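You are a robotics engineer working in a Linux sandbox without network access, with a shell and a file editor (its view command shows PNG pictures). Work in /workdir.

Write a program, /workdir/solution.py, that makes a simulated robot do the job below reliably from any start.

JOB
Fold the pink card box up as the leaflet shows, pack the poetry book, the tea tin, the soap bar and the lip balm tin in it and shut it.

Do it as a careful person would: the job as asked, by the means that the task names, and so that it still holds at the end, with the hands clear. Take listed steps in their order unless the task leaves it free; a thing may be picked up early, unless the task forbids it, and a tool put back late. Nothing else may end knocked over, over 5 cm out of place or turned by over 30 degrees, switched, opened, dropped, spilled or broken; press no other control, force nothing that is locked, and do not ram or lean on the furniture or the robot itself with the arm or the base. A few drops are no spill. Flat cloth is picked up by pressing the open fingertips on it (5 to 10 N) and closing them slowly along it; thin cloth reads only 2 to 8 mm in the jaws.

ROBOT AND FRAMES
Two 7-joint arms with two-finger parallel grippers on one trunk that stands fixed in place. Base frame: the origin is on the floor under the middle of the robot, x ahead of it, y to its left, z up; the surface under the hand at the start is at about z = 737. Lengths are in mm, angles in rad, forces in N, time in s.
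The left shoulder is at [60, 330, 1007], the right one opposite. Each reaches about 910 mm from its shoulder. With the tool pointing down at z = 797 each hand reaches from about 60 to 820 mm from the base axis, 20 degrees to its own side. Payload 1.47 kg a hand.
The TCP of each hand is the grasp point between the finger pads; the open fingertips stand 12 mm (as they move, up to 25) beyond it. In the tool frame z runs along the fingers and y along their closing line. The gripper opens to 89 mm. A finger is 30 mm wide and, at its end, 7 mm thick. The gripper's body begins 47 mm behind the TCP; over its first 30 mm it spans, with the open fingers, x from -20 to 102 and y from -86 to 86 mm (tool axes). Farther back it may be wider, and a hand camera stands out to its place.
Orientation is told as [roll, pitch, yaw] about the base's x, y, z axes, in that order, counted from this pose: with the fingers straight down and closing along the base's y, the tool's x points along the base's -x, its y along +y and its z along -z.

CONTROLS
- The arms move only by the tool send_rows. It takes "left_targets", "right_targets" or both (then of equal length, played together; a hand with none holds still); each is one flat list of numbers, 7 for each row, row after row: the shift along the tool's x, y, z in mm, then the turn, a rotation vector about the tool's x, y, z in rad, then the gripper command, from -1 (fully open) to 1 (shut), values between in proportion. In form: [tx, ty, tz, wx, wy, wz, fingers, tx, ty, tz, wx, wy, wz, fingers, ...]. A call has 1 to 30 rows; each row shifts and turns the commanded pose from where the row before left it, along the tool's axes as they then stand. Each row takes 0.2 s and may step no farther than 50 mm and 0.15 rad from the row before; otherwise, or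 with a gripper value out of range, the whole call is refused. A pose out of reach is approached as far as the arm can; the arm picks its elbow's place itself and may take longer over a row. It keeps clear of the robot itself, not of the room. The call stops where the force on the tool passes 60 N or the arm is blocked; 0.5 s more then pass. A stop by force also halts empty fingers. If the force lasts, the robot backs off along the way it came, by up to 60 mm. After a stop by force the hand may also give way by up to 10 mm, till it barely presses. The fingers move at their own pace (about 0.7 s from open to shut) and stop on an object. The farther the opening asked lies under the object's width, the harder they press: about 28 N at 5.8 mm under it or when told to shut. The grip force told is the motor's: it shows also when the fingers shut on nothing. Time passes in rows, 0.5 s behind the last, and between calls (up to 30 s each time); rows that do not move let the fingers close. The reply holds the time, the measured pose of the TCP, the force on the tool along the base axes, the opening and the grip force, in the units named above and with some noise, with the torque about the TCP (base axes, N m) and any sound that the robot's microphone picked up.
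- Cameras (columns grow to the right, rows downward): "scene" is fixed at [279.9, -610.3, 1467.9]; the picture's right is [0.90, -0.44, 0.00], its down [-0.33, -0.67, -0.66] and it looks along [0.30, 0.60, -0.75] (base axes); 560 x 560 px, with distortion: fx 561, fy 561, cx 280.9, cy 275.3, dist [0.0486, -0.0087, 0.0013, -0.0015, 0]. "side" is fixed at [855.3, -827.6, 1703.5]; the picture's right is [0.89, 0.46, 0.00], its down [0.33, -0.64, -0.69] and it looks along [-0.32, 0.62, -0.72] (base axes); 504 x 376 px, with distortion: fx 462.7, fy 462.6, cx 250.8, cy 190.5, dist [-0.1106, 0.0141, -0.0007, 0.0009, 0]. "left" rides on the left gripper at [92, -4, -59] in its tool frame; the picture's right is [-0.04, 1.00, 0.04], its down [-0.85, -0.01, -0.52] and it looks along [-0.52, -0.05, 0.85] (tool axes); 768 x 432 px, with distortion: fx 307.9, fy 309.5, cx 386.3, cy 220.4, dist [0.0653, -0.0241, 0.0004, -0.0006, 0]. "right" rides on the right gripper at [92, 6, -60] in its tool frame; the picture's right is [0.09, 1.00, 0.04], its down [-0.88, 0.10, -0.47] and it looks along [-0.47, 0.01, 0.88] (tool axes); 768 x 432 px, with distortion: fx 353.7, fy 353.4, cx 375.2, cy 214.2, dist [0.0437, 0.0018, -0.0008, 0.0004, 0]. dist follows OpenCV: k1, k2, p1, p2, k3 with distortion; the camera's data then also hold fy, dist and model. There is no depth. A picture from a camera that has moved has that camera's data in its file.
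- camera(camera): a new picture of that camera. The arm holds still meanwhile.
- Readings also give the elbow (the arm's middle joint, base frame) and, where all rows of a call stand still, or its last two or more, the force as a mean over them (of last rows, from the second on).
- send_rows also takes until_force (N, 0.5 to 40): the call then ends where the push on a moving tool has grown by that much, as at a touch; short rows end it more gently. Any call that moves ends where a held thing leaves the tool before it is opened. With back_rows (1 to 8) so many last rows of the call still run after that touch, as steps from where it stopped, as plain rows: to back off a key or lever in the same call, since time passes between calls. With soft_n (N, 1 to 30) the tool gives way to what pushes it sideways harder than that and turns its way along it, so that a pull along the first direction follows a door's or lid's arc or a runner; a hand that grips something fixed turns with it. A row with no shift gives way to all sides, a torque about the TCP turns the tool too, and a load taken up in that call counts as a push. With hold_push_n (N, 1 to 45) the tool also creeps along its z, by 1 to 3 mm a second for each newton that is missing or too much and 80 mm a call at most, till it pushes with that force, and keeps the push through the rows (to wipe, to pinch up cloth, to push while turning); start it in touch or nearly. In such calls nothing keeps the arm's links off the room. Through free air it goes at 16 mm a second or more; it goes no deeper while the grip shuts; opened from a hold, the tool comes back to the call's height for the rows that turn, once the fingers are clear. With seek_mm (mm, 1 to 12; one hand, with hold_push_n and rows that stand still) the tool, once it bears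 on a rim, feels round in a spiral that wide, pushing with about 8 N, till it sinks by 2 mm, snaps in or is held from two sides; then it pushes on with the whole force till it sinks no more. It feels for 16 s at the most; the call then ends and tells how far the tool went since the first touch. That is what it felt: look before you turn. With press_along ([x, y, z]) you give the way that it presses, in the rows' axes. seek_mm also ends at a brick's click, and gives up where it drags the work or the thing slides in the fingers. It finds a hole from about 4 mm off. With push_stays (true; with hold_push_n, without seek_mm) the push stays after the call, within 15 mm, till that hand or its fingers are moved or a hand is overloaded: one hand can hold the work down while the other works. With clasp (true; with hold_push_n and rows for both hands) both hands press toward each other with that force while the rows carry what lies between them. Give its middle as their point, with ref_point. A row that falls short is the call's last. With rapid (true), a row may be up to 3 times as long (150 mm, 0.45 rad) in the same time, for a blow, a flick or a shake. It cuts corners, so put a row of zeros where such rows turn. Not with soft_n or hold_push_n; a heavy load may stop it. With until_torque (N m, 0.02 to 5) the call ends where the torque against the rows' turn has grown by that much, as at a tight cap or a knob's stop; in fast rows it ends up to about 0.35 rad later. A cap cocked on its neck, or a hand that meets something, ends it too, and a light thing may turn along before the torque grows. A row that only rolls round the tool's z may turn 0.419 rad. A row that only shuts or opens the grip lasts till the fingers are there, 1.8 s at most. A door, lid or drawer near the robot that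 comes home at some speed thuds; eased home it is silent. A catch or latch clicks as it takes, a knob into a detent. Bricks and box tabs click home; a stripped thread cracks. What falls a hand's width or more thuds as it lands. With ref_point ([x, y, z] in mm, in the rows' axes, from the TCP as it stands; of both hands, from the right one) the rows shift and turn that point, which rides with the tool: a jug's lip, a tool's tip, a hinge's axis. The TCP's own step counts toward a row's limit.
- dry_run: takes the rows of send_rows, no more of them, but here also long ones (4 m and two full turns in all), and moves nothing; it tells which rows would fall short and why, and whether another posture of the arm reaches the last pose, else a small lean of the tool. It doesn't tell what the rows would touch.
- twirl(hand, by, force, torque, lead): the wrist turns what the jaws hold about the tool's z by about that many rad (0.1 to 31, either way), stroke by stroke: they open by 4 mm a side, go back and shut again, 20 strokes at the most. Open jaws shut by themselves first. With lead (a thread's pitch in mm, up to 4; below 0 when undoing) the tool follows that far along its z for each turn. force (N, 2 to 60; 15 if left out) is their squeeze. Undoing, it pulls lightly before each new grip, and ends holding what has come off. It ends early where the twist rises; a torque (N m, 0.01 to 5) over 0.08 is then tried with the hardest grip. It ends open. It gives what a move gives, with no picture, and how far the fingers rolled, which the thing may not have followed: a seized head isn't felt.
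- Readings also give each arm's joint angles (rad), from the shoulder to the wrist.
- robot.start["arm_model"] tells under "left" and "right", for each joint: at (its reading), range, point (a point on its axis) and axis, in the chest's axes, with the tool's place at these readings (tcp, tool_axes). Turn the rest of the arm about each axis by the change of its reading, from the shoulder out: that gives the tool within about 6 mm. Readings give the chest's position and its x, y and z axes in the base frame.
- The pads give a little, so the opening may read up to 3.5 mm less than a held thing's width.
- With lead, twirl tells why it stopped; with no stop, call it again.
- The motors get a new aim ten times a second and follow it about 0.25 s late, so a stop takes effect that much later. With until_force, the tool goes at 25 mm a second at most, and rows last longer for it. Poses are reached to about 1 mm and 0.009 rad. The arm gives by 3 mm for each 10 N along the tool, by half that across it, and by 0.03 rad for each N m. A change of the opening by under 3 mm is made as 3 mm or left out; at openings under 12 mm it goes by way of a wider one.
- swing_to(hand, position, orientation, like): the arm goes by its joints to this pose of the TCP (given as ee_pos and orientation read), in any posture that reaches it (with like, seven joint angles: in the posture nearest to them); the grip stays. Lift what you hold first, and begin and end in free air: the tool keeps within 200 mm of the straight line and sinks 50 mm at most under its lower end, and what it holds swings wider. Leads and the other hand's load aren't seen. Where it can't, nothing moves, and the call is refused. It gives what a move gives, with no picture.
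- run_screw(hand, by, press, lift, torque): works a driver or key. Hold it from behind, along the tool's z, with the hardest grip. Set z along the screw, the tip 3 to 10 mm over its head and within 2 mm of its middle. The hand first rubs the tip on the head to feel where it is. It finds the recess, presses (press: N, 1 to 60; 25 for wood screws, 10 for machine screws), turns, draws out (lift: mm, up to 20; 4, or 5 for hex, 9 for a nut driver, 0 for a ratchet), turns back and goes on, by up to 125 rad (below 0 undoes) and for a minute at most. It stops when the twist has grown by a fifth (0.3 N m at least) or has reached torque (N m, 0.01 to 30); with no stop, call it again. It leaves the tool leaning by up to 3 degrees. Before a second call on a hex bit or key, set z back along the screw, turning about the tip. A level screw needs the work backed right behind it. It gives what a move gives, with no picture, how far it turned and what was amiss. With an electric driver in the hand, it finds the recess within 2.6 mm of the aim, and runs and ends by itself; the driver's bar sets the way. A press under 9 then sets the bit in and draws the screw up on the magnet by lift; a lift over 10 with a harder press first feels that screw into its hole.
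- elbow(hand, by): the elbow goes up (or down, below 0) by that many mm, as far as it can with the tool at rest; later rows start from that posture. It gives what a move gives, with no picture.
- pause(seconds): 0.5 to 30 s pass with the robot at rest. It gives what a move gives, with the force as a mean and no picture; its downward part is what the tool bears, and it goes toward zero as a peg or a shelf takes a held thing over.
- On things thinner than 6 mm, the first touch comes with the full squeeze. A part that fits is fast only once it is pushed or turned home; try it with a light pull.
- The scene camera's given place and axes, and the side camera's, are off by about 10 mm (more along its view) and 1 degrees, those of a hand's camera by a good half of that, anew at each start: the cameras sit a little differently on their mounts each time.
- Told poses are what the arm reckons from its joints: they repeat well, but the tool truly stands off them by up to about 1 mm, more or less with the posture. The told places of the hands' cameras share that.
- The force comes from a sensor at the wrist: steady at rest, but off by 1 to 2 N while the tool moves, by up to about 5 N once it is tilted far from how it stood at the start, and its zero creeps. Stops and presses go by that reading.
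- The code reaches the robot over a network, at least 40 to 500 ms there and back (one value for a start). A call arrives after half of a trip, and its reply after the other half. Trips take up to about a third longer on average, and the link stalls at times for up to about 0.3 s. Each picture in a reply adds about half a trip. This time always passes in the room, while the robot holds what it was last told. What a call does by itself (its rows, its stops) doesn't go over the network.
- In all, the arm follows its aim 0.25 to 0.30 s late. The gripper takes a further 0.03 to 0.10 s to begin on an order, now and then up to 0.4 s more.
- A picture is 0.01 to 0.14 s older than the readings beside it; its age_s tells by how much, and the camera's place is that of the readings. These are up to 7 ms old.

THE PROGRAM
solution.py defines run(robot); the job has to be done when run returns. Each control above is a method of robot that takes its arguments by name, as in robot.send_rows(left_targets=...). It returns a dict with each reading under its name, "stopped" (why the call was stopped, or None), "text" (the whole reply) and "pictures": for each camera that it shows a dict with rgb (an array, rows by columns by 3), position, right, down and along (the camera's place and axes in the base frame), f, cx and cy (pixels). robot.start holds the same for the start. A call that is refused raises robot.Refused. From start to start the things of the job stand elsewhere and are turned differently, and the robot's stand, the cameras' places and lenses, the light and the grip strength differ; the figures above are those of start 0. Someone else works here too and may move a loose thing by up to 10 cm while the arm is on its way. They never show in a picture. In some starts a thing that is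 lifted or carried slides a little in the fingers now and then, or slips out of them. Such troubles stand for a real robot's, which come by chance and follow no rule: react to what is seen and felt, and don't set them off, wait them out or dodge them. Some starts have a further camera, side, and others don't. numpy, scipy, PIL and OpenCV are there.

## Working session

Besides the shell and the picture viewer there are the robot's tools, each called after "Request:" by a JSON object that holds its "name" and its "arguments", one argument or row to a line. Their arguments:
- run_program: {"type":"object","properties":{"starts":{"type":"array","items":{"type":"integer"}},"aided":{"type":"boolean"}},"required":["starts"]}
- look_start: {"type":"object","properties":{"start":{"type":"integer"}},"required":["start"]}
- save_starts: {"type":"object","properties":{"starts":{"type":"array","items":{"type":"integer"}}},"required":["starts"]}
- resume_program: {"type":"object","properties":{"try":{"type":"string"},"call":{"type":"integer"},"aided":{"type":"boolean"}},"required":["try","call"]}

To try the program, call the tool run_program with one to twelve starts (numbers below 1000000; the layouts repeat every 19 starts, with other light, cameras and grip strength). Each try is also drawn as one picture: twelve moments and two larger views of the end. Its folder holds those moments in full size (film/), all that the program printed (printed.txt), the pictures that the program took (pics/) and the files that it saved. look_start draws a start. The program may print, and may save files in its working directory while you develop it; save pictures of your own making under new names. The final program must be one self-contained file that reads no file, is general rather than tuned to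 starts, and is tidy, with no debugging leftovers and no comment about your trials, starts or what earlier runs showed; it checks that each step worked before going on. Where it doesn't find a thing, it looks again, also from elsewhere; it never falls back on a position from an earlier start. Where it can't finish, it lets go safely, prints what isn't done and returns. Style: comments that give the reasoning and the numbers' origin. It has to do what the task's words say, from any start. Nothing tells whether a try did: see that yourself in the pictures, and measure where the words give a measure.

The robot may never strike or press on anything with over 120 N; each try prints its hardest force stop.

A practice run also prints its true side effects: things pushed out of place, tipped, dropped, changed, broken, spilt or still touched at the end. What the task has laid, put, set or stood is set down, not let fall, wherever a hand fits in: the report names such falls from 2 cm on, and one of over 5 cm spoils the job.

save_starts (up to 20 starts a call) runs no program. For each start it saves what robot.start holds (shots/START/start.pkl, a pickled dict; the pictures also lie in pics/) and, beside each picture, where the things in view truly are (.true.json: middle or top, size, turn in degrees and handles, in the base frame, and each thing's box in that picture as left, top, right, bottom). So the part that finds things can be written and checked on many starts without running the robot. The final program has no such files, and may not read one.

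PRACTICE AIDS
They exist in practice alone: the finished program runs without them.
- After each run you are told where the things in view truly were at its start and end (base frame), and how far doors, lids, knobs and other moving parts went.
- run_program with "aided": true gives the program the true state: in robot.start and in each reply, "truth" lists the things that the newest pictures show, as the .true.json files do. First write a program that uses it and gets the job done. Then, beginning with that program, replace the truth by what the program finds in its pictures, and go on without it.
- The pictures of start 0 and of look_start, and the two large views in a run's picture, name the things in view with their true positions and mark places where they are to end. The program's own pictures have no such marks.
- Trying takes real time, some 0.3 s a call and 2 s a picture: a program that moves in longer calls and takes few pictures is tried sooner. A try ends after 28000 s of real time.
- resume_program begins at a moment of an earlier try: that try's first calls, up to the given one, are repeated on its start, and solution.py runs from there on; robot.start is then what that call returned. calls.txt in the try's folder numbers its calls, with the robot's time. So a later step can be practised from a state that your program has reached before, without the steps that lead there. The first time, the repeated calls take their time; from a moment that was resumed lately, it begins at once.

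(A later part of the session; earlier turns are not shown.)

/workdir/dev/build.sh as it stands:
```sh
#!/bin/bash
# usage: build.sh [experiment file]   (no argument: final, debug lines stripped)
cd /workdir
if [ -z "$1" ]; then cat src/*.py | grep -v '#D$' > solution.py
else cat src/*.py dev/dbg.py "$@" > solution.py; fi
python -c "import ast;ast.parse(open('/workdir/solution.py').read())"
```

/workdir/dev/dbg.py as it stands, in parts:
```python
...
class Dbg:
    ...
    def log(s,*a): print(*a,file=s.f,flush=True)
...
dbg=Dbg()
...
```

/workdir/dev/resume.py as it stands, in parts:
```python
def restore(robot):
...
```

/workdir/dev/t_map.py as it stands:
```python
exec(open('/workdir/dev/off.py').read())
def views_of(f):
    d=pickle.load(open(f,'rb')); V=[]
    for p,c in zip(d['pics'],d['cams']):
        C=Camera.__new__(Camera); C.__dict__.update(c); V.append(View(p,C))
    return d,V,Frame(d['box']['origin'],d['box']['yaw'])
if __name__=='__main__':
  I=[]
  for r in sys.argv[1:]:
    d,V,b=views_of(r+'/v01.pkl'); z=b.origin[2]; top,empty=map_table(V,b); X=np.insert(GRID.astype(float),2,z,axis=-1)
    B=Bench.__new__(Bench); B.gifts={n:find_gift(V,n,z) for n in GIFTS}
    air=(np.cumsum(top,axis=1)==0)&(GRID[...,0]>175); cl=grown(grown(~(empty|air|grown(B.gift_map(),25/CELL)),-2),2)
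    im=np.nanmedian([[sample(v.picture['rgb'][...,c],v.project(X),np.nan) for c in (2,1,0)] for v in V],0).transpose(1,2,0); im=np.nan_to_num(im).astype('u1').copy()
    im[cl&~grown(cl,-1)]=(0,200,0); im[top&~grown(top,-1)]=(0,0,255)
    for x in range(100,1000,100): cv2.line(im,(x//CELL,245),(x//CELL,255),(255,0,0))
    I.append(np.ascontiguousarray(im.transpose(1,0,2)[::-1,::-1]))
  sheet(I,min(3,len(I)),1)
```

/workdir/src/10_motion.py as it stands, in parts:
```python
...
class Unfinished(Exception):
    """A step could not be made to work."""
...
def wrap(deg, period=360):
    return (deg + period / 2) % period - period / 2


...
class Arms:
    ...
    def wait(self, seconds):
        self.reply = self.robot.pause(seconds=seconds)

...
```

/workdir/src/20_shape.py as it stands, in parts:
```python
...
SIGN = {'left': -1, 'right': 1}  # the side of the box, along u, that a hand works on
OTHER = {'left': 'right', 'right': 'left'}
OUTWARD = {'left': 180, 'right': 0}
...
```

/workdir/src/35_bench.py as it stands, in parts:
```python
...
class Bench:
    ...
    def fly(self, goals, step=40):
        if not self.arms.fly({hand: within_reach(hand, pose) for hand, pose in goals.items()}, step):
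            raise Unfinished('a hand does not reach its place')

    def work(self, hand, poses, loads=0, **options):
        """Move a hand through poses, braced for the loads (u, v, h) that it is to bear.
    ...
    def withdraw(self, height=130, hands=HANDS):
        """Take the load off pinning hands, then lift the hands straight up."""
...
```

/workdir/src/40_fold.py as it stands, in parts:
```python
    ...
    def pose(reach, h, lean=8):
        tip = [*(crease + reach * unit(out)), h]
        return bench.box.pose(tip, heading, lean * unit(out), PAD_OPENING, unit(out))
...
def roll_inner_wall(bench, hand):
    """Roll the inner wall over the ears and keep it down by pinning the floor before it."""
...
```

```bash
cd /workdir && python dev/mkresume.py runs/051_start1058/m184.pkl && cat > /tmp/e.py <<'E'
def latch_inner_wall(bench, hand):
    k = SIGN[hand]
    def at(width, h, outside=-57, rock=0):
        tip = [60 * k, outside + max(width, 10) / 2, h]
        return bench.box.pose(tip, OUTWARD[hand], (14 * k, -rock), width)
    def show(t): dbg.show(bench, t+f" g{bench.arms.reply[hand+'_grasp_force']}", hand, OTHER[hand])
    bench.withdraw(90, [hand])
    bench.fly({hand: at(50, 75, -66)})
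    bench.work(hand, at(50, 15, -66), step=12)
    bench.work(hand, [at(50, 9, -66), at(36, 8,-59)], step=3, settle=1); show('36')
    dbg.log([k for k in bench.arms.reply])
    for w,h in (30,8),(26,9),(22,11),(18,13),(14,15),(10,17),(0,19),(0,21):
        bench.work(hand, at(w,h,-59), step=1, settle=2); show(f'{w} {h}')
    raise Unfinished('x')
def run(robot):
    bench,m=restore(dbg.wrap(robot))
    try: roll_inner_wall(bench, m['lead'])
    except Unfinished as e: print(e)
E
dev/build.sh dev/resume.py /tmp/e.py; cat dev/last.sh
```

```text
#!/bin/bash
# print last log; join named pictures to /tmp/v.png
cd /workdir; R=$(ls -d runs/* | tail -1); date +%T; echo $R; cat $R/log.txt
[ -f "$R/$1.png" ] && python -c "
import cv2,numpy as np,sys
I=[cv2.imread('$R/'+n+'.png') for n in sys.argv[1:]]; I=[cv2.resize(i,(i.shape[1]*360//i.shape[0],360),interpolation=cv2.INTER_AREA) for i in I if i is not None]
cv2.imwrite('/tmp/v.png',(255*(np.hstack(I)/255)**.65).astype('uint8'))" "$@"
true
```

Request:
{"name": "resume_program", "arguments": {
  "try": "051_start1058",
  "call": 184,
  "aided": true
}}

```text
start 1058: the program ran to its end; ended at 433 s after 19 calls; force stops 0; side effects: reader box is still touched; reader box front is still touched; reader box inner is still touched; picture: runs/052_start1058/film.png
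truly, at the start (base frame, mm): pink card box middle [549.0, -23.0, 748.0], turned -60.0 degrees; poetry book middle [538.0, 226.0, 755.0], turned -14.0 degrees; pink card box inside top [551.0, -22.0, 750.0], turned -60.0 degrees; tea tin middle [629.0, 256.0, 756.0], turned 122.0 degrees; soap bar middle [538.0, -250.0, 755.0], turned -36.0 degrees; lip balm tin middle [666.0, -191.0, 755.0], turned 126.0 degrees; pink card box left side middle [485.0, 88.0, 748.0], turned to 0.0 degrees (shut 90.0, open 0.0); pink card box left back ear middle [551.0, 125.0, 748.0], turned to 0.0 degrees (shut 90.0, open 0.0); pink card box left front ear middle [418.0, 49.0, 748.0], turned to -0.0 degrees (shut 90.0, open 0.0); pink card box left lid wing middle [620.0, 153.0, 748.0], turned to 0.0 degrees (shut 90.0, open 0.0); pink card box inner wall middle [441.0, -85.0, 748.0], turned to -0.0 degrees (shut 90.0, open 0.0); pink card box back wall middle [615.0, 15.0, 748.0], turned to -0.0 degrees (shut 90.0, open 0.0); pink card box right front ear middle [546.0, -173.0, 748.0], turned to -0.0 degrees (shut 90.0, open 0.0); pink card box wall top middle [462.0, -73.0, 748.0], turned to -0.0 degrees (shut 90.0, open 0.0); pink card box front wall middle [484.0, -61.0, 748.0], turned to -0.0 degrees (shut 90.0, open 0.0); pink card box lid middle [676.0, 50.0, 748.0], turned to -0.0 degrees (shut 90.0, open 0.0)
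truly, at the end (base frame, mm): pink card box middle [407.0, 36.0, 751.0], turned -88.0 degrees; poetry book middle [533.0, 277.0, 755.0], turned -14.0 degrees; pink card box inside top [408.0, 36.0, 752.0], turned -88.0 degrees; tea tin middle [629.0, 256.0, 756.0], turned 122.0 degrees; soap bar middle [538.0, -250.0, 755.0], turned -36.0 degrees; lip balm tin middle [666.0, -191.0, 755.0], turned 126.0 degrees; pink card box right front ear middle [358.0, -45.0, 774.0], turned to 89.5 degrees (shut 90.0, open 0.0); pink card box inner wall middle [362.0, 35.0, 775.0], turned to 96.4 degrees (shut 90.0, open 0.0); pink card box front wall middle [352.0, 35.0, 773.0], turned to 89.3 degrees (shut 90.0, open 0.0); pink card box wall top middle [355.0, 35.0, 795.0], turned to 73.7 degrees (shut 90.0, open 0.0); pink card box right side middle [410.0, -70.0, 775.0], turned to 90.1 degrees (shut 90.0, open 0.0); pink card box left front ear middle [353.0, 114.0, 770.0], turned to 89.5 degrees (shut 90.0, open 0.0); pink card box left side middle [404.0, 142.0, 770.0], turned to 90.0 degrees (shut 90.0, open 0.0); pink card box left back ear middle [457.0, 120.0, 770.0], turned to 86.3 degrees (shut 90.0, open 0.0); pink card box back wall middle [482.0, 38.0, 751.0], turned to 0.2 degrees (shut 90.0, open 0.0); pink card box right back ear middle [461.0, -45.0, 774.0], turned to 86.5 degrees (shut 90.0, open 0.0)
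truly, parts that move: pink card box left side turns from 90 (shut) to 0 (open) degrees: 0 at the start, 0 to 155.2 on the way, 90 at the end; pink card box left back ear turns from 90 (shut) to 0 (open) degrees: 0 at the start, -60.9 to 151.6 on the way, 86.3 at the end; pink card box left front ear turns from 90 (shut) to 0 (open) degrees: -0 at the start, -61 to 152.9 on the way, 89.5 at the end; pink card box left lid wing turns from 90 (shut) to 0 (open) degrees: 0 at the start, 0 to 0 on the way, 0 at the end; pink card box inner wall turns from 90 (shut) to 0 (open) degrees: -0 at the start, -1.2 to 96.4 on the way, 96.4 at the end; pink card box back wall turns from 90 (shut) to 0 (open) degrees: -0 at the start, -0 to 0.2 on the way, 0.2 at the end; pink card box right front ear turns from 90 (shut) to 0 (open) degrees: -0 at the start, -53.7 to 152 on the way, 89.5 at the end; pink card box wall top turns from 90 (shut) to 0 (open) degrees: -0 at the start, -2.4 to 98 on the way, 73.7 at the end
x
```

```bash
cd /workdir && cat $(ls -d runs/* | tail -1)/log.txt | cut -c1-420
```

```text
[4] rolled l tip[-20.6 -24.7 18.8] F[0. 4.7 7.8] w0.0 FW=89 IW=56 LBE=86 LFE=90 LS=90 RBE=86 RFE=90 RS=90 WT=98 box[-1.1 0.3 1.8] -86 0
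[6] press l tip[-21.4 -18.4 5.7] F[ 1.4 2.1 17.5] w0.0 IW=58 box[-1.1 0.3 1.8] -86 0
[11] 36 g0.0 r tip[ 59.8 -41.4 7. ] F[-0.3 -0.2 1. ] w35.6 l tip[-21.4 -18.4 5.7] F[ 1.3 1.6 18.2] w0.0 box[-1.1 0.3 1.8] -86 0
['stopped', 'text', 'time', 'left_ee_pos', 'left_orientation', 'left_ft_force', 'left_wrist_torque', 'left_width', 'left_grasp_force', 'left_joint angles', 'left_elbow', 'right_ee_pos', 'right_orientation', 'right_ft_force', 'right_wrist_torque', 'right_width', 'right_grasp_force', 'right_joint angles', 'right_elbow', "left joints allow a turn about the tool's z of", "right joints allow a turn about the tool's z of",
[12] 30 8 g1.6 r tip[ 59.7 -42.7 8.3] F[ 0.3 2.9 -0.1] w30.0 l tip[-21.4 -18.5 5.6] F[ 1.3 1.5 18. ] w0.0 box[-1.1 0.3 1.8] -86 0
[13] 26 9 g2.2 r tip[ 60. -43.4 10. ] F[ 0.5 5.3 -0.3] w27.2 l tip[-21.4 -18.5 5.6] F[ 1.3 1.3 18. ] w0.0 IW=60 box[-1.1 0.3 1.8] -86 0
[14] 22 11 g8.6 r tip[ 59.6 -44.7 10.6] F[-0.3 7.7 0.2] w24.4 l tip[-21.6 -19.4 5.5] F[ 0.7 -0.4 19.9] w0.0 box[-0.2 -0.7 1.8] -86 0
[15] 18 13 g17.2 r tip[ 59.2 -48.2 10.9] F[-3.1 6.7 -2.5] w24.0 l tip[-21.7 -20.8 5.3] F[-0.1 -2.6 21.3] w0.0 IW=64 WT=95 box[-0.3 -2.7 1.8] -87 0
[16] 14 15 g22.6 r tip[ 58.5 -50.9 12. ] F[-4.6 6.3 -5. ] w22.0 l tip[-21.9 -21.6 5.8] F[-0.5 -3.7 22.1] w0.0 IW=72 WT=89 box[-0.4 -4.7 2.8] -88 0
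[17] 10 17 g23.8 r tip[ 58.4 -52.5 13.3] F[ -4.2 6.2 -10. ] w20.4 l tip[-21.8 -22. 6.3] F[-0.7 -4.2 23.6] w0.0 IW=79 WT=85 box[-0.4 -4.7 3.8] -88 1
[18] 0 19 g20.1 r tip[ 58.4 -53.9 13.7] F[ -4.8 5.4 -10.3] w19.2 l tip[-21.8 -22.2 6.4] F[-0.4 -4.7 24.2] w0.0 IW=85 WT=80 box[-0.4 -4.7 3.8] -88 1
[19] 0 21 g27.9 r tip[ 58.5 -55. 16. ] F[ -4.5 4.1 -10.5] w16.0 l tip[-21.5 -22.2 7.1] F[-0.5 -4.9 25.7] w0.0 IW=96 WT=74 box[-0.4 -4.7 4.8] -88 1
```

```bash
cd /workdir && cat > /tmp/e.py <<'E'
def latch_inner_wall(bench, hand):
    def at(width, h, outside=-57, rock=0, hand=hand):
        k = SIGN[hand]
        tip = [60 * k, outside + max(width, 10) / 2, h]
        return bench.box.pose(tip, OUTWARD[hand], (14 * k, -rock), width)
    A=bench.arms; o=OTHER[hand]
    def show(t): dbg.show(bench, t+f" g{A.reply[hand+'_grasp_force']} {A.reply[o+'_grasp_force']} T{np.array(A.reply[hand+'_wrist_torque'])@bench.box.axes*10}", hand, o)
    bench.withdraw(90, [hand])
    bench.fly({hand: at(50, 75, -66)})
    bench.work(hand, at(50, 15, -66), step=12)
    bench.work(hand, [at(50, 9, -66)] + [at(width, 9) for width in (36, 28, 22, 16, 10, 0)], step=3, settle=3); show('pinch')
    A.wait(2); show('wait')
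    for r in 2,4,6,8,10,12,6,0:
        bench.work(hand, at(0,9,rock=r), spin=1, settle=2); show(f'rock {r}')
    bench.withdraw(70, [o])
    bench.fly({o: at(50, 75, -66, hand=o)})
    bench.work(o, at(50, 15, -70, hand=o), step=12)
    bench.work(o, [at(50, 9, -70, hand=o)] + [at(width, 9,-59, hand=o) for width in (36, 28, 22, 16, 10, 0)], step=3, settle=3); show('both')
    A.wait(2); show('wait')
    raise Unfinished('x')
def run(robot):
    bench,m=restore(dbg.wrap(robot))
    try: roll_inner_wall(bench, m['lead'])
    except Unfinished as e: print(e)
E
dev/build.sh dev/resume.py /tmp/e.py
```

```text
(no output)
```

Request:
{"name": "resume_program", "arguments": {
  "try": "051_start1058",
  "call": 184,
  "aided": true
}}

```text
start 1058: the program ran to its end; ended at 452 s after 28 calls; force stops 0; side effects: reader box front is still touched; reader box inner is still touched; picture: runs/053_start1058/film.png
truly, at the start (base frame, mm): pink card box middle [549.0, -23.0, 748.0], turned -60.0 degrees; poetry book middle [538.0, 226.0, 755.0], turned -14.0 degrees; pink card box inside top [551.0, -22.0, 750.0], turned -60.0 degrees; tea tin middle [629.0, 256.0, 756.0], turned 122.0 degrees; soap bar middle [538.0, -250.0, 755.0], turned -36.0 degrees; lip balm tin middle [666.0, -191.0, 755.0], turned 126.0 degrees; pink card box left side middle [485.0, 88.0, 748.0], turned to 0.0 degrees (shut 90.0, open 0.0); pink card box left back ear middle [551.0, 125.0, 748.0], turned to 0.0 degrees (shut 90.0, open 0.0); pink card box left front ear middle [418.0, 49.0, 748.0], turned to -0.0 degrees (shut 90.0, open 0.0); pink card box left lid wing middle [620.0, 153.0, 748.0], turned to 0.0 degrees (shut 90.0, open 0.0); pink card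 box inner wall middle [441.0, -85.0, 748.0], turned to -0.0 degrees (shut 90.0, open 0.0); pink card box back wall middle [615.0, 15.0, 748.0], turned to -0.0 degrees (shut 90.0, open 0.0); pink card box right front ear middle [546.0, -173.0, 748.0], turned to -0.0 degrees (shut 90.0, open 0.0); pink card box wall top middle [462.0, -73.0, 748.0], turned to -0.0 degrees (shut 90.0, open 0.0); pink card box front wall middle [484.0, -61.0, 748.0], turned to -0.0 degrees (shut 90.0, open 0.0); pink card box lid middle [676.0, 50.0, 748.0], turned to -0.0 degrees (shut 90.0, open 0.0)
truly, at the end (base frame, mm): pink card box middle [409.0, 37.0, 748.0], turned -86.0 degrees; poetry book middle [533.0, 277.0, 755.0], turned -14.0 degrees; pink card box inside top [411.0, 37.0, 750.0], turned -86.0 degrees; tea tin middle [629.0, 256.0, 756.0], turned 122.0 degrees; soap bar middle [538.0, -250.0, 755.0], turned -36.0 degrees; lip balm tin middle [666.0, -191.0, 755.0], turned 126.0 degrees; pink card box left front ear middle [352.0, 112.0, 770.0], turned to 89.6 degrees (shut 90.0, open 0.0); pink card box right front ear middle [364.0, -46.0, 770.0], turned to 89.6 degrees (shut 90.0, open 0.0); pink card box right side middle [417.0, -69.0, 770.0], turned to 90.0 degrees (shut 90.0, open 0.0); pink card box left side middle [401.0, 143.0, 770.0], turned to 90.0 degrees (shut 90.0, open 0.0); pink card box inner wall middle [361.0, 33.0, 772.0], turned to 107.1 degrees (shut 90.0, open 0.0); pink card box front wall middle [355.0, 33.0, 770.0], turned to 89.9 degrees (shut 90.0, open 0.0); pink card box wall top middle [358.0, 33.0, 792.0], turned to 73.2 degrees (shut 90.0, open 0.0); pink card box right back ear middle [467.0, -41.0, 770.0], turned to 86.5 degrees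 (shut 90.0, open 0.0); pink card box left back ear middle [455.0, 123.0, 770.0], turned to 86.2 degrees (shut 90.0, open 0.0); pink card box back wall middle [485.0, 43.0, 748.0], turned to -0.0 degrees (shut 90.0, open 0.0)
truly, parts that move: pink card box left side turns from 90 (shut) to 0 (open) degrees: 0 at the start, 0 to 90 on the way, 90 at the end; pink card box left back ear turns from 90 (shut) to 0 (open) degrees: 0 at the start, 0 to 86.3 on the way, 86.2 at the end; pink card box left front ear turns from 90 (shut) to 0 (open) degrees: -0 at the start, -0 to 91.1 on the way, 89.6 at the end; pink card box left lid wing turns from 90 (shut) to 0 (open) degrees: 0 at the start, 0 to 0 on the way, 0 at the end; pink card box inner wall turns from 90 (shut) to 0 (open) degrees: -0 at the start, -0 to 108.7 on the way, 107.1 at the end; pink card box back wall turns from 90 (shut) to 0 (open) degrees: -0 at the start, -0 to -0 on the way, -0 at the end; pink card box right front ear turns from 90 (shut) to 0 (open) degrees: -0 at the start, -0 to 92.7 on the way, 89.6 at the end; pink card box wall top turns from 90 (shut) to 0 (open) degrees: -0 at the start, -0 to 97.9 on the way, 73.2 at the end
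x
```

```bash
cd /workdir && cat $(ls -d runs/* | tail -1)/log.txt | cut -c1-420
```

```text
[4] rolled l tip[-20.3 -24.6 18.6] F[0.4 5. 7.8] w0.0 FW=89 IW=56 LBE=86 LFE=90 LS=90 RBE=86 RFE=90 RS=90 WT=98 box[-1.1 0.3 1.8] -86 0
[6] press l tip[-21.8 -17.9 5.7] F[ 0.3 4.3 16.9] w0.0 box[-1.1 0.3 1.8] -86 0
[11] pinch g22.9 21.7 T[ 4.6 1.4 -0.4] r tip[ 59.3 -46.7 9.1] F[-1.8 7.6 0.2] w24.0 l tip[-22. -19.9 5.3] F[-0.5 0. 19.7] w0.0 IW=66 WT=93 box[-0.3 -2.7 1.8] -87 0
[12] wait g21.9 21.9 T[4.6 2.8 1.4] r tip[ 59.4 -48.3 9.2] F[-0.8 4.8 0.2] w21.6 l tip[-22. -20.1 5.3] F[-0.4 -0.1 19.9] w0.0 IW=76 WT=86 box[-0.3 -2.7 1.8] -87 0
[13] rock 2 g21.1 21.6 T[-0.4 -0.8 0.9] r tip[ 59.4 -49.6 9.2] F[-0.1 4.7 0.2] w19.6 l tip[-21.9 -20.1 5.3] F[-0.3 0.1 19.5] w0.0 IW=84 WT=82 box[-0.3 -2.7 1.8] -87 0
[14] rock 4 g27.3 21.7 T[-0.6 -1. 0.6] r tip[ 59.5 -50.1 9.5] F[0.4 1.7 3.5] w18.0 l tip[-21.9 -20.1 5.3] F[-0.3 0.2 19.4] w0.0 IW=90 WT=78 box[-0.3 -2.7 1.8] -87 0
[15] rock 6 g27.1 22.0 T[-1.5 -1.2 -1.1] r tip[ 59.7 -51.3 9.4] F[ 0.7 -1. 4.6] w16.0 l tip[-21.9 -20.1 5.3] F[-0.2 0.4 19.2] w0.0 IW=96 WT=74 box[-0.3 -2.7 1.8] -87 0
[16] rock 8 g24.1 22.2 T[-2.2 -2.3 -2.3] r tip[ 59.8 -51.5 9.4] F[-0. -1.9 5.9] w15.2 l tip[-22. -20.1 5.3] F[-0.1 0.3 19.3] w0.0 IW=99 WT=73 box[-0.3 -2.7 1.8] -87 0
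[17] rock 10 g23.0 22.3 T[-5.3 -3.3 -2.7] r tip[ 59.8 -51.7 9.6] F[-1.1 -1.1 6.9] w14.8 l tip[-22. -20.1 5.3] F[-0.2 0.4 19.2] w0.0 IW=100 box[-0.3 -2.7 1.8] -87 0
[18] rock 12 g23.8 21.7 T[-8.6 1.2 -1.5] r tip[ 60. -51.6 9.6] F[ 1.1 -1.1 7.1] w15.2 l tip[-21.9 -20.1 5.8] F[-0.4 -0.3 20.7] w0.0 box[-0.3 -2.7 2.8] -87 1
[19] rock 6 g22.2 21.7 T[ 0.2 0.7 -2.2] r tip[ 59.8 -51.7 9.5] F[ 0.8 -2.2 4.7] w14.4 l tip[-21.9 -20.1 5.3] F[-0.1 0.3 19.1] w0.0 box[-0.3 -2.7 1.8] -87 0
[20] rock 0 g20.9 21.8 T[ 2.3 0.4 -2. ] r tip[ 59.5 -51.9 9.3] F[ 0.1 -2.6 3.4] w14.0 l tip[-21.9 -20.1 5.3] F[-0.1 0.3 19.1] w0.0 IW=103 WT=71 box[-0.3 -2.7 1.8] -87 0
  fly miss {'left': 2.0}
[27] both g23.6 27.6 T[-0.2 -4.3 -0.2] r tip[ 60. -52.2 8.8] F[-0.6 -0.3 3.3] w9.2 l tip[-60.4 -54. 8.8] F[-0.6 -0.2 4.1] w9.2 IW=108 WT=73 box[-1.3 -2.7 1.8] -86 0
[28] wait g23.7 27.3 T[-0. 0.8 0.3] r tip[ 60.1 -52.2 8.6] F[ 0. -0.8 2.4] w9.2 l tip[-60.4 -54. 8.7] F[-0.3 1.2 1.8] w9.2 box[-1.3 -2.7 1.8] -86 0
```

```bash
cd /workdir; cat dev/t_follow.py dev/ed.py dev/t_view.py; grep -h POOR runs/04[48]_*/log.txt runs/051_*/log.txt | cut -c1-200 | wc -l;  grep POOR runs/048_*/log.txt runs/051_*/log.txt | cut -c6-220
```

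```text
exec(open('/workdir/dev/t_map.py').read().split("if __name__")[0])
r='runs/041_start1021'
T=[(3,4,{'left side':88,'left front ear':-22,'left back ear':-22}),(7,8,{'right front ear':87,'right back ear':87}),(10,11,{'front wall':46,'wall top':16,'inner wall':6}),(11,12,{'front wall':89,'wall top':91,'inner wall':88}),(15,16,{'tray':46}),(17,18,{'right wing':90}),(20,21,{'flap':51}),(21,22,{'tray':0,'back wall':44}),(22,35,{'back wall':88,'lid':92,'flap':88}),
 (6,7,{'right front ear':87,'right back ear':87}),(16,17,{'right wing':90}),(11,11,{'front wall':89,'wall top':91,'inner wall':88})]
for a,b,f in T:
    d0,_,b0=views_of(f'{r}/v{a:02d}.pkl'); d,V,b1=views_of(f'{r}/v{b:02d}.pkl'); t=time.time()
    s=follow_box(V,b0,d0['bends'],d0['bends']|f); t1=time.time(); box,bends,share=fit_box(V,*s)
    print(b,box.local(d['truth']['pink card box']['centre'])[:2],round(share,2),{n:round(bends[n]) for n in f},round(t1-t,1),round(time.time()-t1,1))

def sub(f,a,b,n=1):
    s=open(f).read(); assert s.count(a)>=1,(f,a); assert n!=1 or s.count(a)==1,(f,a); open(f,'w').write(s.replace(a,b))
def between(f,a,b,new):
    s=open(f).read(); i=s.index(a); j=s.index(b,i) if b else len(s); open(f,'w').write(s[:i]+new+s[j:])
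M,S,V,B,F,C,P,R=['src/'+n+'.py' for n in '10_motion 20_shape 30_vision 35_bench 40_fold 50_carry 60_place 70_run'.split()]
exec(open('/workdir/dev/t_map.py').read().split("if __name__")[0])
I=[]
for n in sys.argv[2:]:
    d,V,b=views_of(f'{sys.argv[1]}/v{int(n):02d}.pkl')
    for v in V: I+=[overlay(v),overlay(v,b,d['bends'],True)]
sheet(I,2,.8 if len(I)<=4 else .6)
22
048_start1051/log.txt:[89] POOR v12 0.69 err[1.3 1.2] -0.3 left back ear=-22/-28
051_start1059/log.txt:[337] POOR v35 0.44 err[-19.9 -26. ] 2.3 front wall=94/43 wall top=91/57 inner wall=88/59
051_start1059/log.txt:[370] POOR v39 0.44 err[-15.1 -31.2] 1.0 front wall=98/41 wall top=91/56 inner wall=88/59
051_start1059/log.txt:[432] POOR v43 0.55 err[ -0.5 -40.6] 0.1 right back ear=93/82 front wall=100/30 wall top=91/57 inner wall=88/59 flap=21/37 back wall=-12/38 lid=64/38
051_start1059/log.txt:[435] POOR v44 0.57 err[-53.2 17.5] -89.6 right back ear=93/82 front wall=97/30 wall top=91/57 inner wall=88/59 flap=105/37 back wall=-31/38 lid=61/38
051_start1059/log.txt:[438] POOR v45 0.53 err[ 0.2 26.7] -178.9 right back ear=93/82 front wall=97/30 wall top=91/57 inner wall=88/59 flap=103/37 back wall=21/38 lid=91/38
051_start1059/log.txt:[442] POOR v46 0.64 err[ 1.8 -33.3] 0.6 right back ear=93/82 front wall=98/30 wall top=91/57 inner wall=88/59 tray=6/0 flap=-12/37 back wall=-0/38 lid=63/38
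051_start1062/log.txt:[66] POOR v08 0.69 err[-0.5 1. ] -0.2
051_start1063/log.txt:[95] POOR v11 0.65 err[0.4 1.6] -0.2 left front ear=-25/-34 left back ear=-22/-34
051_start1063/log.txt:[107] POOR v13 0.64 err[-0.4 0.1] 0.2 left front ear=-24/-34 left back ear=-25/-34 left side=82/91
051_start1063/log.txt:[117] POOR v15 0.63 err[-0.2 -0.6] 0.4 left front ear=-26/-34 left side=81/91
051_start1063/log.txt:[374] POOR v46 0.62 err[-4.6 4.2] -1.4
051_start1063/log.txt:[404] POOR v51 0.60 err[-4.3 3.5] -0.3
```

```bash
cd /workdir && cat dev/t_map.py | head -30; grep -v elbow runs/051_start1063/log.txt | awk '/^==.*pack the soap/{f=1} f{print}' | cut -c1-170 | head -60; sed -n 1,30p runs/051_start1062/log.txt | grep -v elbow | cut -c1-170; python dev/t_view.py runs/051_start1063 11 46
```

```text
exec(open('/workdir/dev/off.py').read())
def views_of(f):
    d=pickle.load(open(f,'rb')); V=[]
    for p,c in zip(d['pics'],d['cams']):
        C=Camera.__new__(Camera); C.__dict__.update(c); V.append(View(p,C))
    return d,V,Frame(d['box']['origin'],d['box']['yaw'])
if __name__=='__main__':
  I=[]
  for r in sys.argv[1:]:
    d,V,b=views_of(r+'/v01.pkl'); z=b.origin[2]; top,empty=map_table(V,b); X=np.insert(GRID.astype(float),2,z,axis=-1)
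    B=Bench.__new__(Bench); B.gifts={n:find_gift(V,n,z) for n in GIFTS}
    air=(np.cumsum(top,axis=1)==0)&(GRID[...,0]>175); cl=grown(grown(~(empty|air|grown(B.gift_map(),25/CELL)),-2),2)
    im=np.nanmedian([[sample(v.picture['rgb'][...,c],v.project(X),np.nan) for c in (2,1,0)] for v in V],0).transpose(1,2,0); im=np.nan_to_num(im).astype('u1').copy()
    im[cl&~grown(cl,-1)]=(0,200,0); im[top&~grown(top,-1)]=(0,0,255)
    for x in range(100,1000,100): cv2.line(im,(x//CELL,245),(x//CELL,255),(255,0,0))
    I.append(np.ascontiguousarray(im.transpose(1,0,2)[::-1,::-1]))
  sheet(I,min(3,len(I)),1)
== [318] 681s pack the soap bar
pick soap bar right 340 0 [ 436.1 -212.7]
  [320] TEXT left hand out of reach, approached as far as the arm can: row 1
  fly miss {'right': 1.6}
[325] gift soap bar h0 v39 [308.1 26.7] -26 [59.3 38.8] true[308. 26.6 8.9] -27 [60.0, 37.0] 0
[328] gripped 38.8 r tip[309.1 26.4 4.7] F[-0.1 -1.3 0.3] w37.1 box[0.1 0.5 1.9] -84 0
[332] seen v40 1.00 err[-0.6 0.8] 0.5
[334] lowered 0.9 r tip[-65.4 3.6 7.7] F[ 0.4 -0.6 0.6] w37.1 box[ 0.6 -0.8 1.9] -84 0
[338] gift soap bar h0 v41 [-65.2 3.7] -0 [59.4 39.4] true[-65.4 2.8 11.9] -1 [60.0, 37.0] 0
== [338] 718s pack the tea tin
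pick tea tin right 425 0 [ 607.2 -156.7]
  fly miss {'right': 2.3}
[345] gift tea tin h0 v42 [273.8 202.6] -32 [58.2 34.2] true[273.6 202.4 9.9] -32 [58.0, 35.0] 0
[348] gripped 58.2 r tip[273.9 203.3 4.6] F[ 0.2 -1. 0.1] w57.7 LF=62 box[ 0.6 -0.8 1.9] -84 0
[354] seen v43 1.00 err[0.1 1.4] 0.6
[356] lowered 3.2 r tip[-23.1 3.5 10.1] F[ 0.4 -1.2 0.9] w57.7 box[-0.1 -1.4 1.9] -84 0
[360] gift tea tin h0 v44 [-22.6 3.3] 1 [58.6 34.1] true[-22.7 3.2 12.9] -1 [58.0, 35.0] 0
== [360] 755s pack the poetry book
pick poetry book left 411 0 [283.7 312.9]
  fly miss {'right': 3.8}
[367] gift poetry book h0 v45 [-229.8 -67.1] -46 [58.3 42.7] true[-228.1 -67.8 9.9] -47 [57.0, 38.0] 0
[370] gripped 58.3 l tip[-229.6 -67. 4.8] F[-0.1 0. 0. ] w56.7 box[-0.1 -1.4 1.9] -84 0
[374] POOR v46 0.62 err[-4.6 4.2] -1.4
  fly miss {'right': 2.2}
[380] seen v47 0.98 err[-0.3 0.9] 0.5
  [382] TEXT heard: thud | stopped in row 8 (left hand): the held thing left the tool; the commanded pose is now the measured one
  fly miss {'left': 17.0}
[384] LOST l tip[-200.4 -20.2 302.8] F[0. 0.2 0.2] w0.0 box[ 0.3 -0.9 1.9] -84 0
pick poetry book left 410 0 [282.5 311.7]
[388] gift poetry book h0 v48 true[-212.5 22.4 9.9] -8 [57.0, 38.0] 0
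[390] gift poetry book h0 v49 [-215.5 22.9] -7 [58.4 44.1] true[-212.5 22.4 9.9] -8 [57.0, 38.0] 0
pick poetry book left 269 0 [373.2 308.1]
  [392] TEXT left hand out of reach, approached as far as the arm can: row 1
  [395] TEXT left hand out of reach, approached as far as the arm can: row 1
[397] gift poetry book h0 v50 [-213.2 23.5] -7 [57.7 38.4] true[-212.5 22.4 9.9] -8 [57.0, 38.0] 0
[400] gripped 57.7 l tip[-213.5 23.7 3.7] F[-0.4 0.3 0.3] w56.7 box[ 0.3 -0.9 1.9] -84 0
[404] POOR v51 0.60 err[-4.3 3.5] -0.3
  fly miss {'right': 1.7}
[410] seen v52 1.00 err[0.2 1.3] 0.6
[414] lowered 3.5 l tip[19.7 3.5 10.3] F[-0.4 0.2 0.7] w56.7 box[-0.2 -1.3 1.9] -84 0
[418] gift poetry book h0 v53 [18.8 3.9] 0 [58.1 39.2] true[20.4 3.4 12.9] 0 [57.0, 38.0] 0
== [418] 860s pack the lip balm tin
pick lip balm tin left 363 0 [339.9 377.3]
[423] gift lip balm tin h0 v54 [-290. -2.9] -51 [40.1 39.4] true[-289.3 -2.1 8.9] 37 [39.0, 39.0] 0
[426] gripped 40.1 l tip[-290.3 -3.2 5. ] F[-0.3 0.4 -0.2] w0.0 box[-0.2 -1.3 1.9] -84 0
pick lip balm tin left 376 0 [339.2 378.7]
[432] gift lip balm tin h0 v55 [-221.5 19.3] -84 [40. 38.9] true[-221.4 19.2 8.9] 44 [39.0, 39.0] 0
pick lip balm tin left 357 0 [369.1 313.1]
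  fly miss {'left': 1.7}
[439] gift lip balm tin h0 v56 [-221.7 18.9] -57 [39.9 39.9] true[-221.4 19.2 8.9] 44 [39.0, 39.0] 0
[442] gripped 39.9 l tip[-222.6 19.1 4.7] F[-0.2 0.3 -0.1] w38.8 box[-0.2 -1.3 1.9] -84 0
[446] seen v57 0.93 err[-1.6 0.6] 0.9
[448] lowered 0.2 l tip[63.4 2.9 7.1] F[-0.5 0.3 0.7] w38.8 box[ 1.6 -0.7 1.9] -84 0
[452] gift lip balm tin h0 v58 [63.2 3.6] 45 [40.4 40. ] true[63.4 3. 11.9] -42 [39.0, 39.0] 0
== [452] 910s shut the lid
  fly miss {'right': 2.1}
  fly miss {'right': 1.7}
[462] press r tip[ 19.4 -67.4 41. ] F[-1.9 1. 23.9] w0.0 box[ 1.6 -0.7 1.9] -84 0
[464] up l tip[-29.9 46.9 118.2] F[-0. 2.4 0.1] w0.0 r tip[ 19.5 -70. 40.9] F[ 0.5 -4.2 26. ] w0.0 BW=91 L=10 box[ 1.6 -0.7 5.9] -84 4
[466] pinned l tip[-30.1 47.9 48.6] F[-0. 2.1 21.5] w0.0 LBE=90 L=60 box[ 1.6 -0.7 1.9] -84 0
survey 0.97
[12] seen v01 1.00 err[-0.1 0.9] -0.0
goal [400.   20.  734.7] -88 left
way [(array([496.9,   6.3]), -76), (array([401.2,  11. ]), -76), (array([400.,  20.]), -88), (array([400.,  20.]), -88)] 0
holds {'left': Hold(notch=(137.5, 109, 25), side=-1, heading=0), 'right': Hold(notch=(137.5, 109, 25), side=1, heading=180)} 29
[16] seen v02 1.00 err[0. 0.3] 0.1
[18] slide l tip[-137.7 109.9 0.2] F[-2.6 0. 4.6] w0.0 r tip[137.2 110. -1.1] F[1.5 0.2 1.7] w0.0 box[-0. -0.3 0.3] -76 0
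[20] slid l tip[-148.5 44.7 -0.2] F[-4.3 -4.8 9.4] w0.0 r tip[119.8 -13. -1. ] F[-0.2 3.3 4.3] w0.0 box[-32.2 -94.3 0.3] -86 0
[24] seen v03 1.00 err[-0. 0.9] 0.3
way [(array([396.9,  14.1]), -86), (array([400.1,  18.6]), -86), (array([400.,  20.]), -88), (array([400.,  20.]), -88)] 0
holds {'left': Hold(notch=(137.5, 109, 25), side=-1, heading=0), 'right': Hold(notch=(137.5, 109, 25), side=1, heading=180)} 29
[27] seen v04 1.00 err[-0.2 0.8] 0.2
[29] slide l tip[-138.2 111.3 -0.2] F[-2.1 0.9 3.9] w0.0 r tip[137.9 110.3 -1.1] F[3.1 1.2 4. ] w0.0 box[ 0.2 -0.8 0.3] -87 0
[30] slid l tip[-139.3 116.4 -0.1] F[-0.3 -4.1 6.5] w0.0 r tip[133.9 109. -1.1] F[0.4 2.5 2.8] w0.0 box[-1.6 2.3 0.3] -87 0
  fly miss {'left': 1.9, 'right': 1.5}
[36] seen v05 1.00 err[-0.4 0.6] -0.0
way [(array([398.6,  16.4]), -87), (array([400. ,  19.3]), -87), (array([400.,  20.]), -88), (array([400.,  20.]), -88)] 0
calibrate [[-1.1, -0.46, -1.26, -0.06, -0.02, 0.0], [-0.62, -0.43, -0.18, 0.08, 0.07, -0.06]]
[48] seen v06 1.00 err[-0.3 -0. ] -0.2
== [48] 94s fold the left side up
[52] press r tip[55.2 -0.5 1.6] F[ 0.1 1.6 24.8] w0.0 box[0.3 0. 0.3] -87 0
[53] seen v07 0.81 err[-0.5 0.7] -0.2
[55] in l tip[-131.4 -1.3 2.7] F[-4.9 -0.7 4.7] w32.9 box[ 0.5 -0.7 0.3] -87 0
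   off -1.9
[56] lifted l tip[-117.5 -1.5 35.7] F[-7.4 0.4 4.5] w33.1 LS=50 box[-1.4 -0.7 0.3] -87 0
  fly miss {'left': 1.6}
[63] over l tip[-59.7 0.9 18.5] F[-4.2 -0.9 7.1] w32.9 LBE=-48 LFE=-48 LS=152 box[-1.4 -0.7 0.3] -87 0
[66] POOR v08 0.69 err[-0.5 1. ] -0.2
[71] seen v09 1.00 err[-0.2 -0.3] -0.1
== [71] 145s fold the right side up
```

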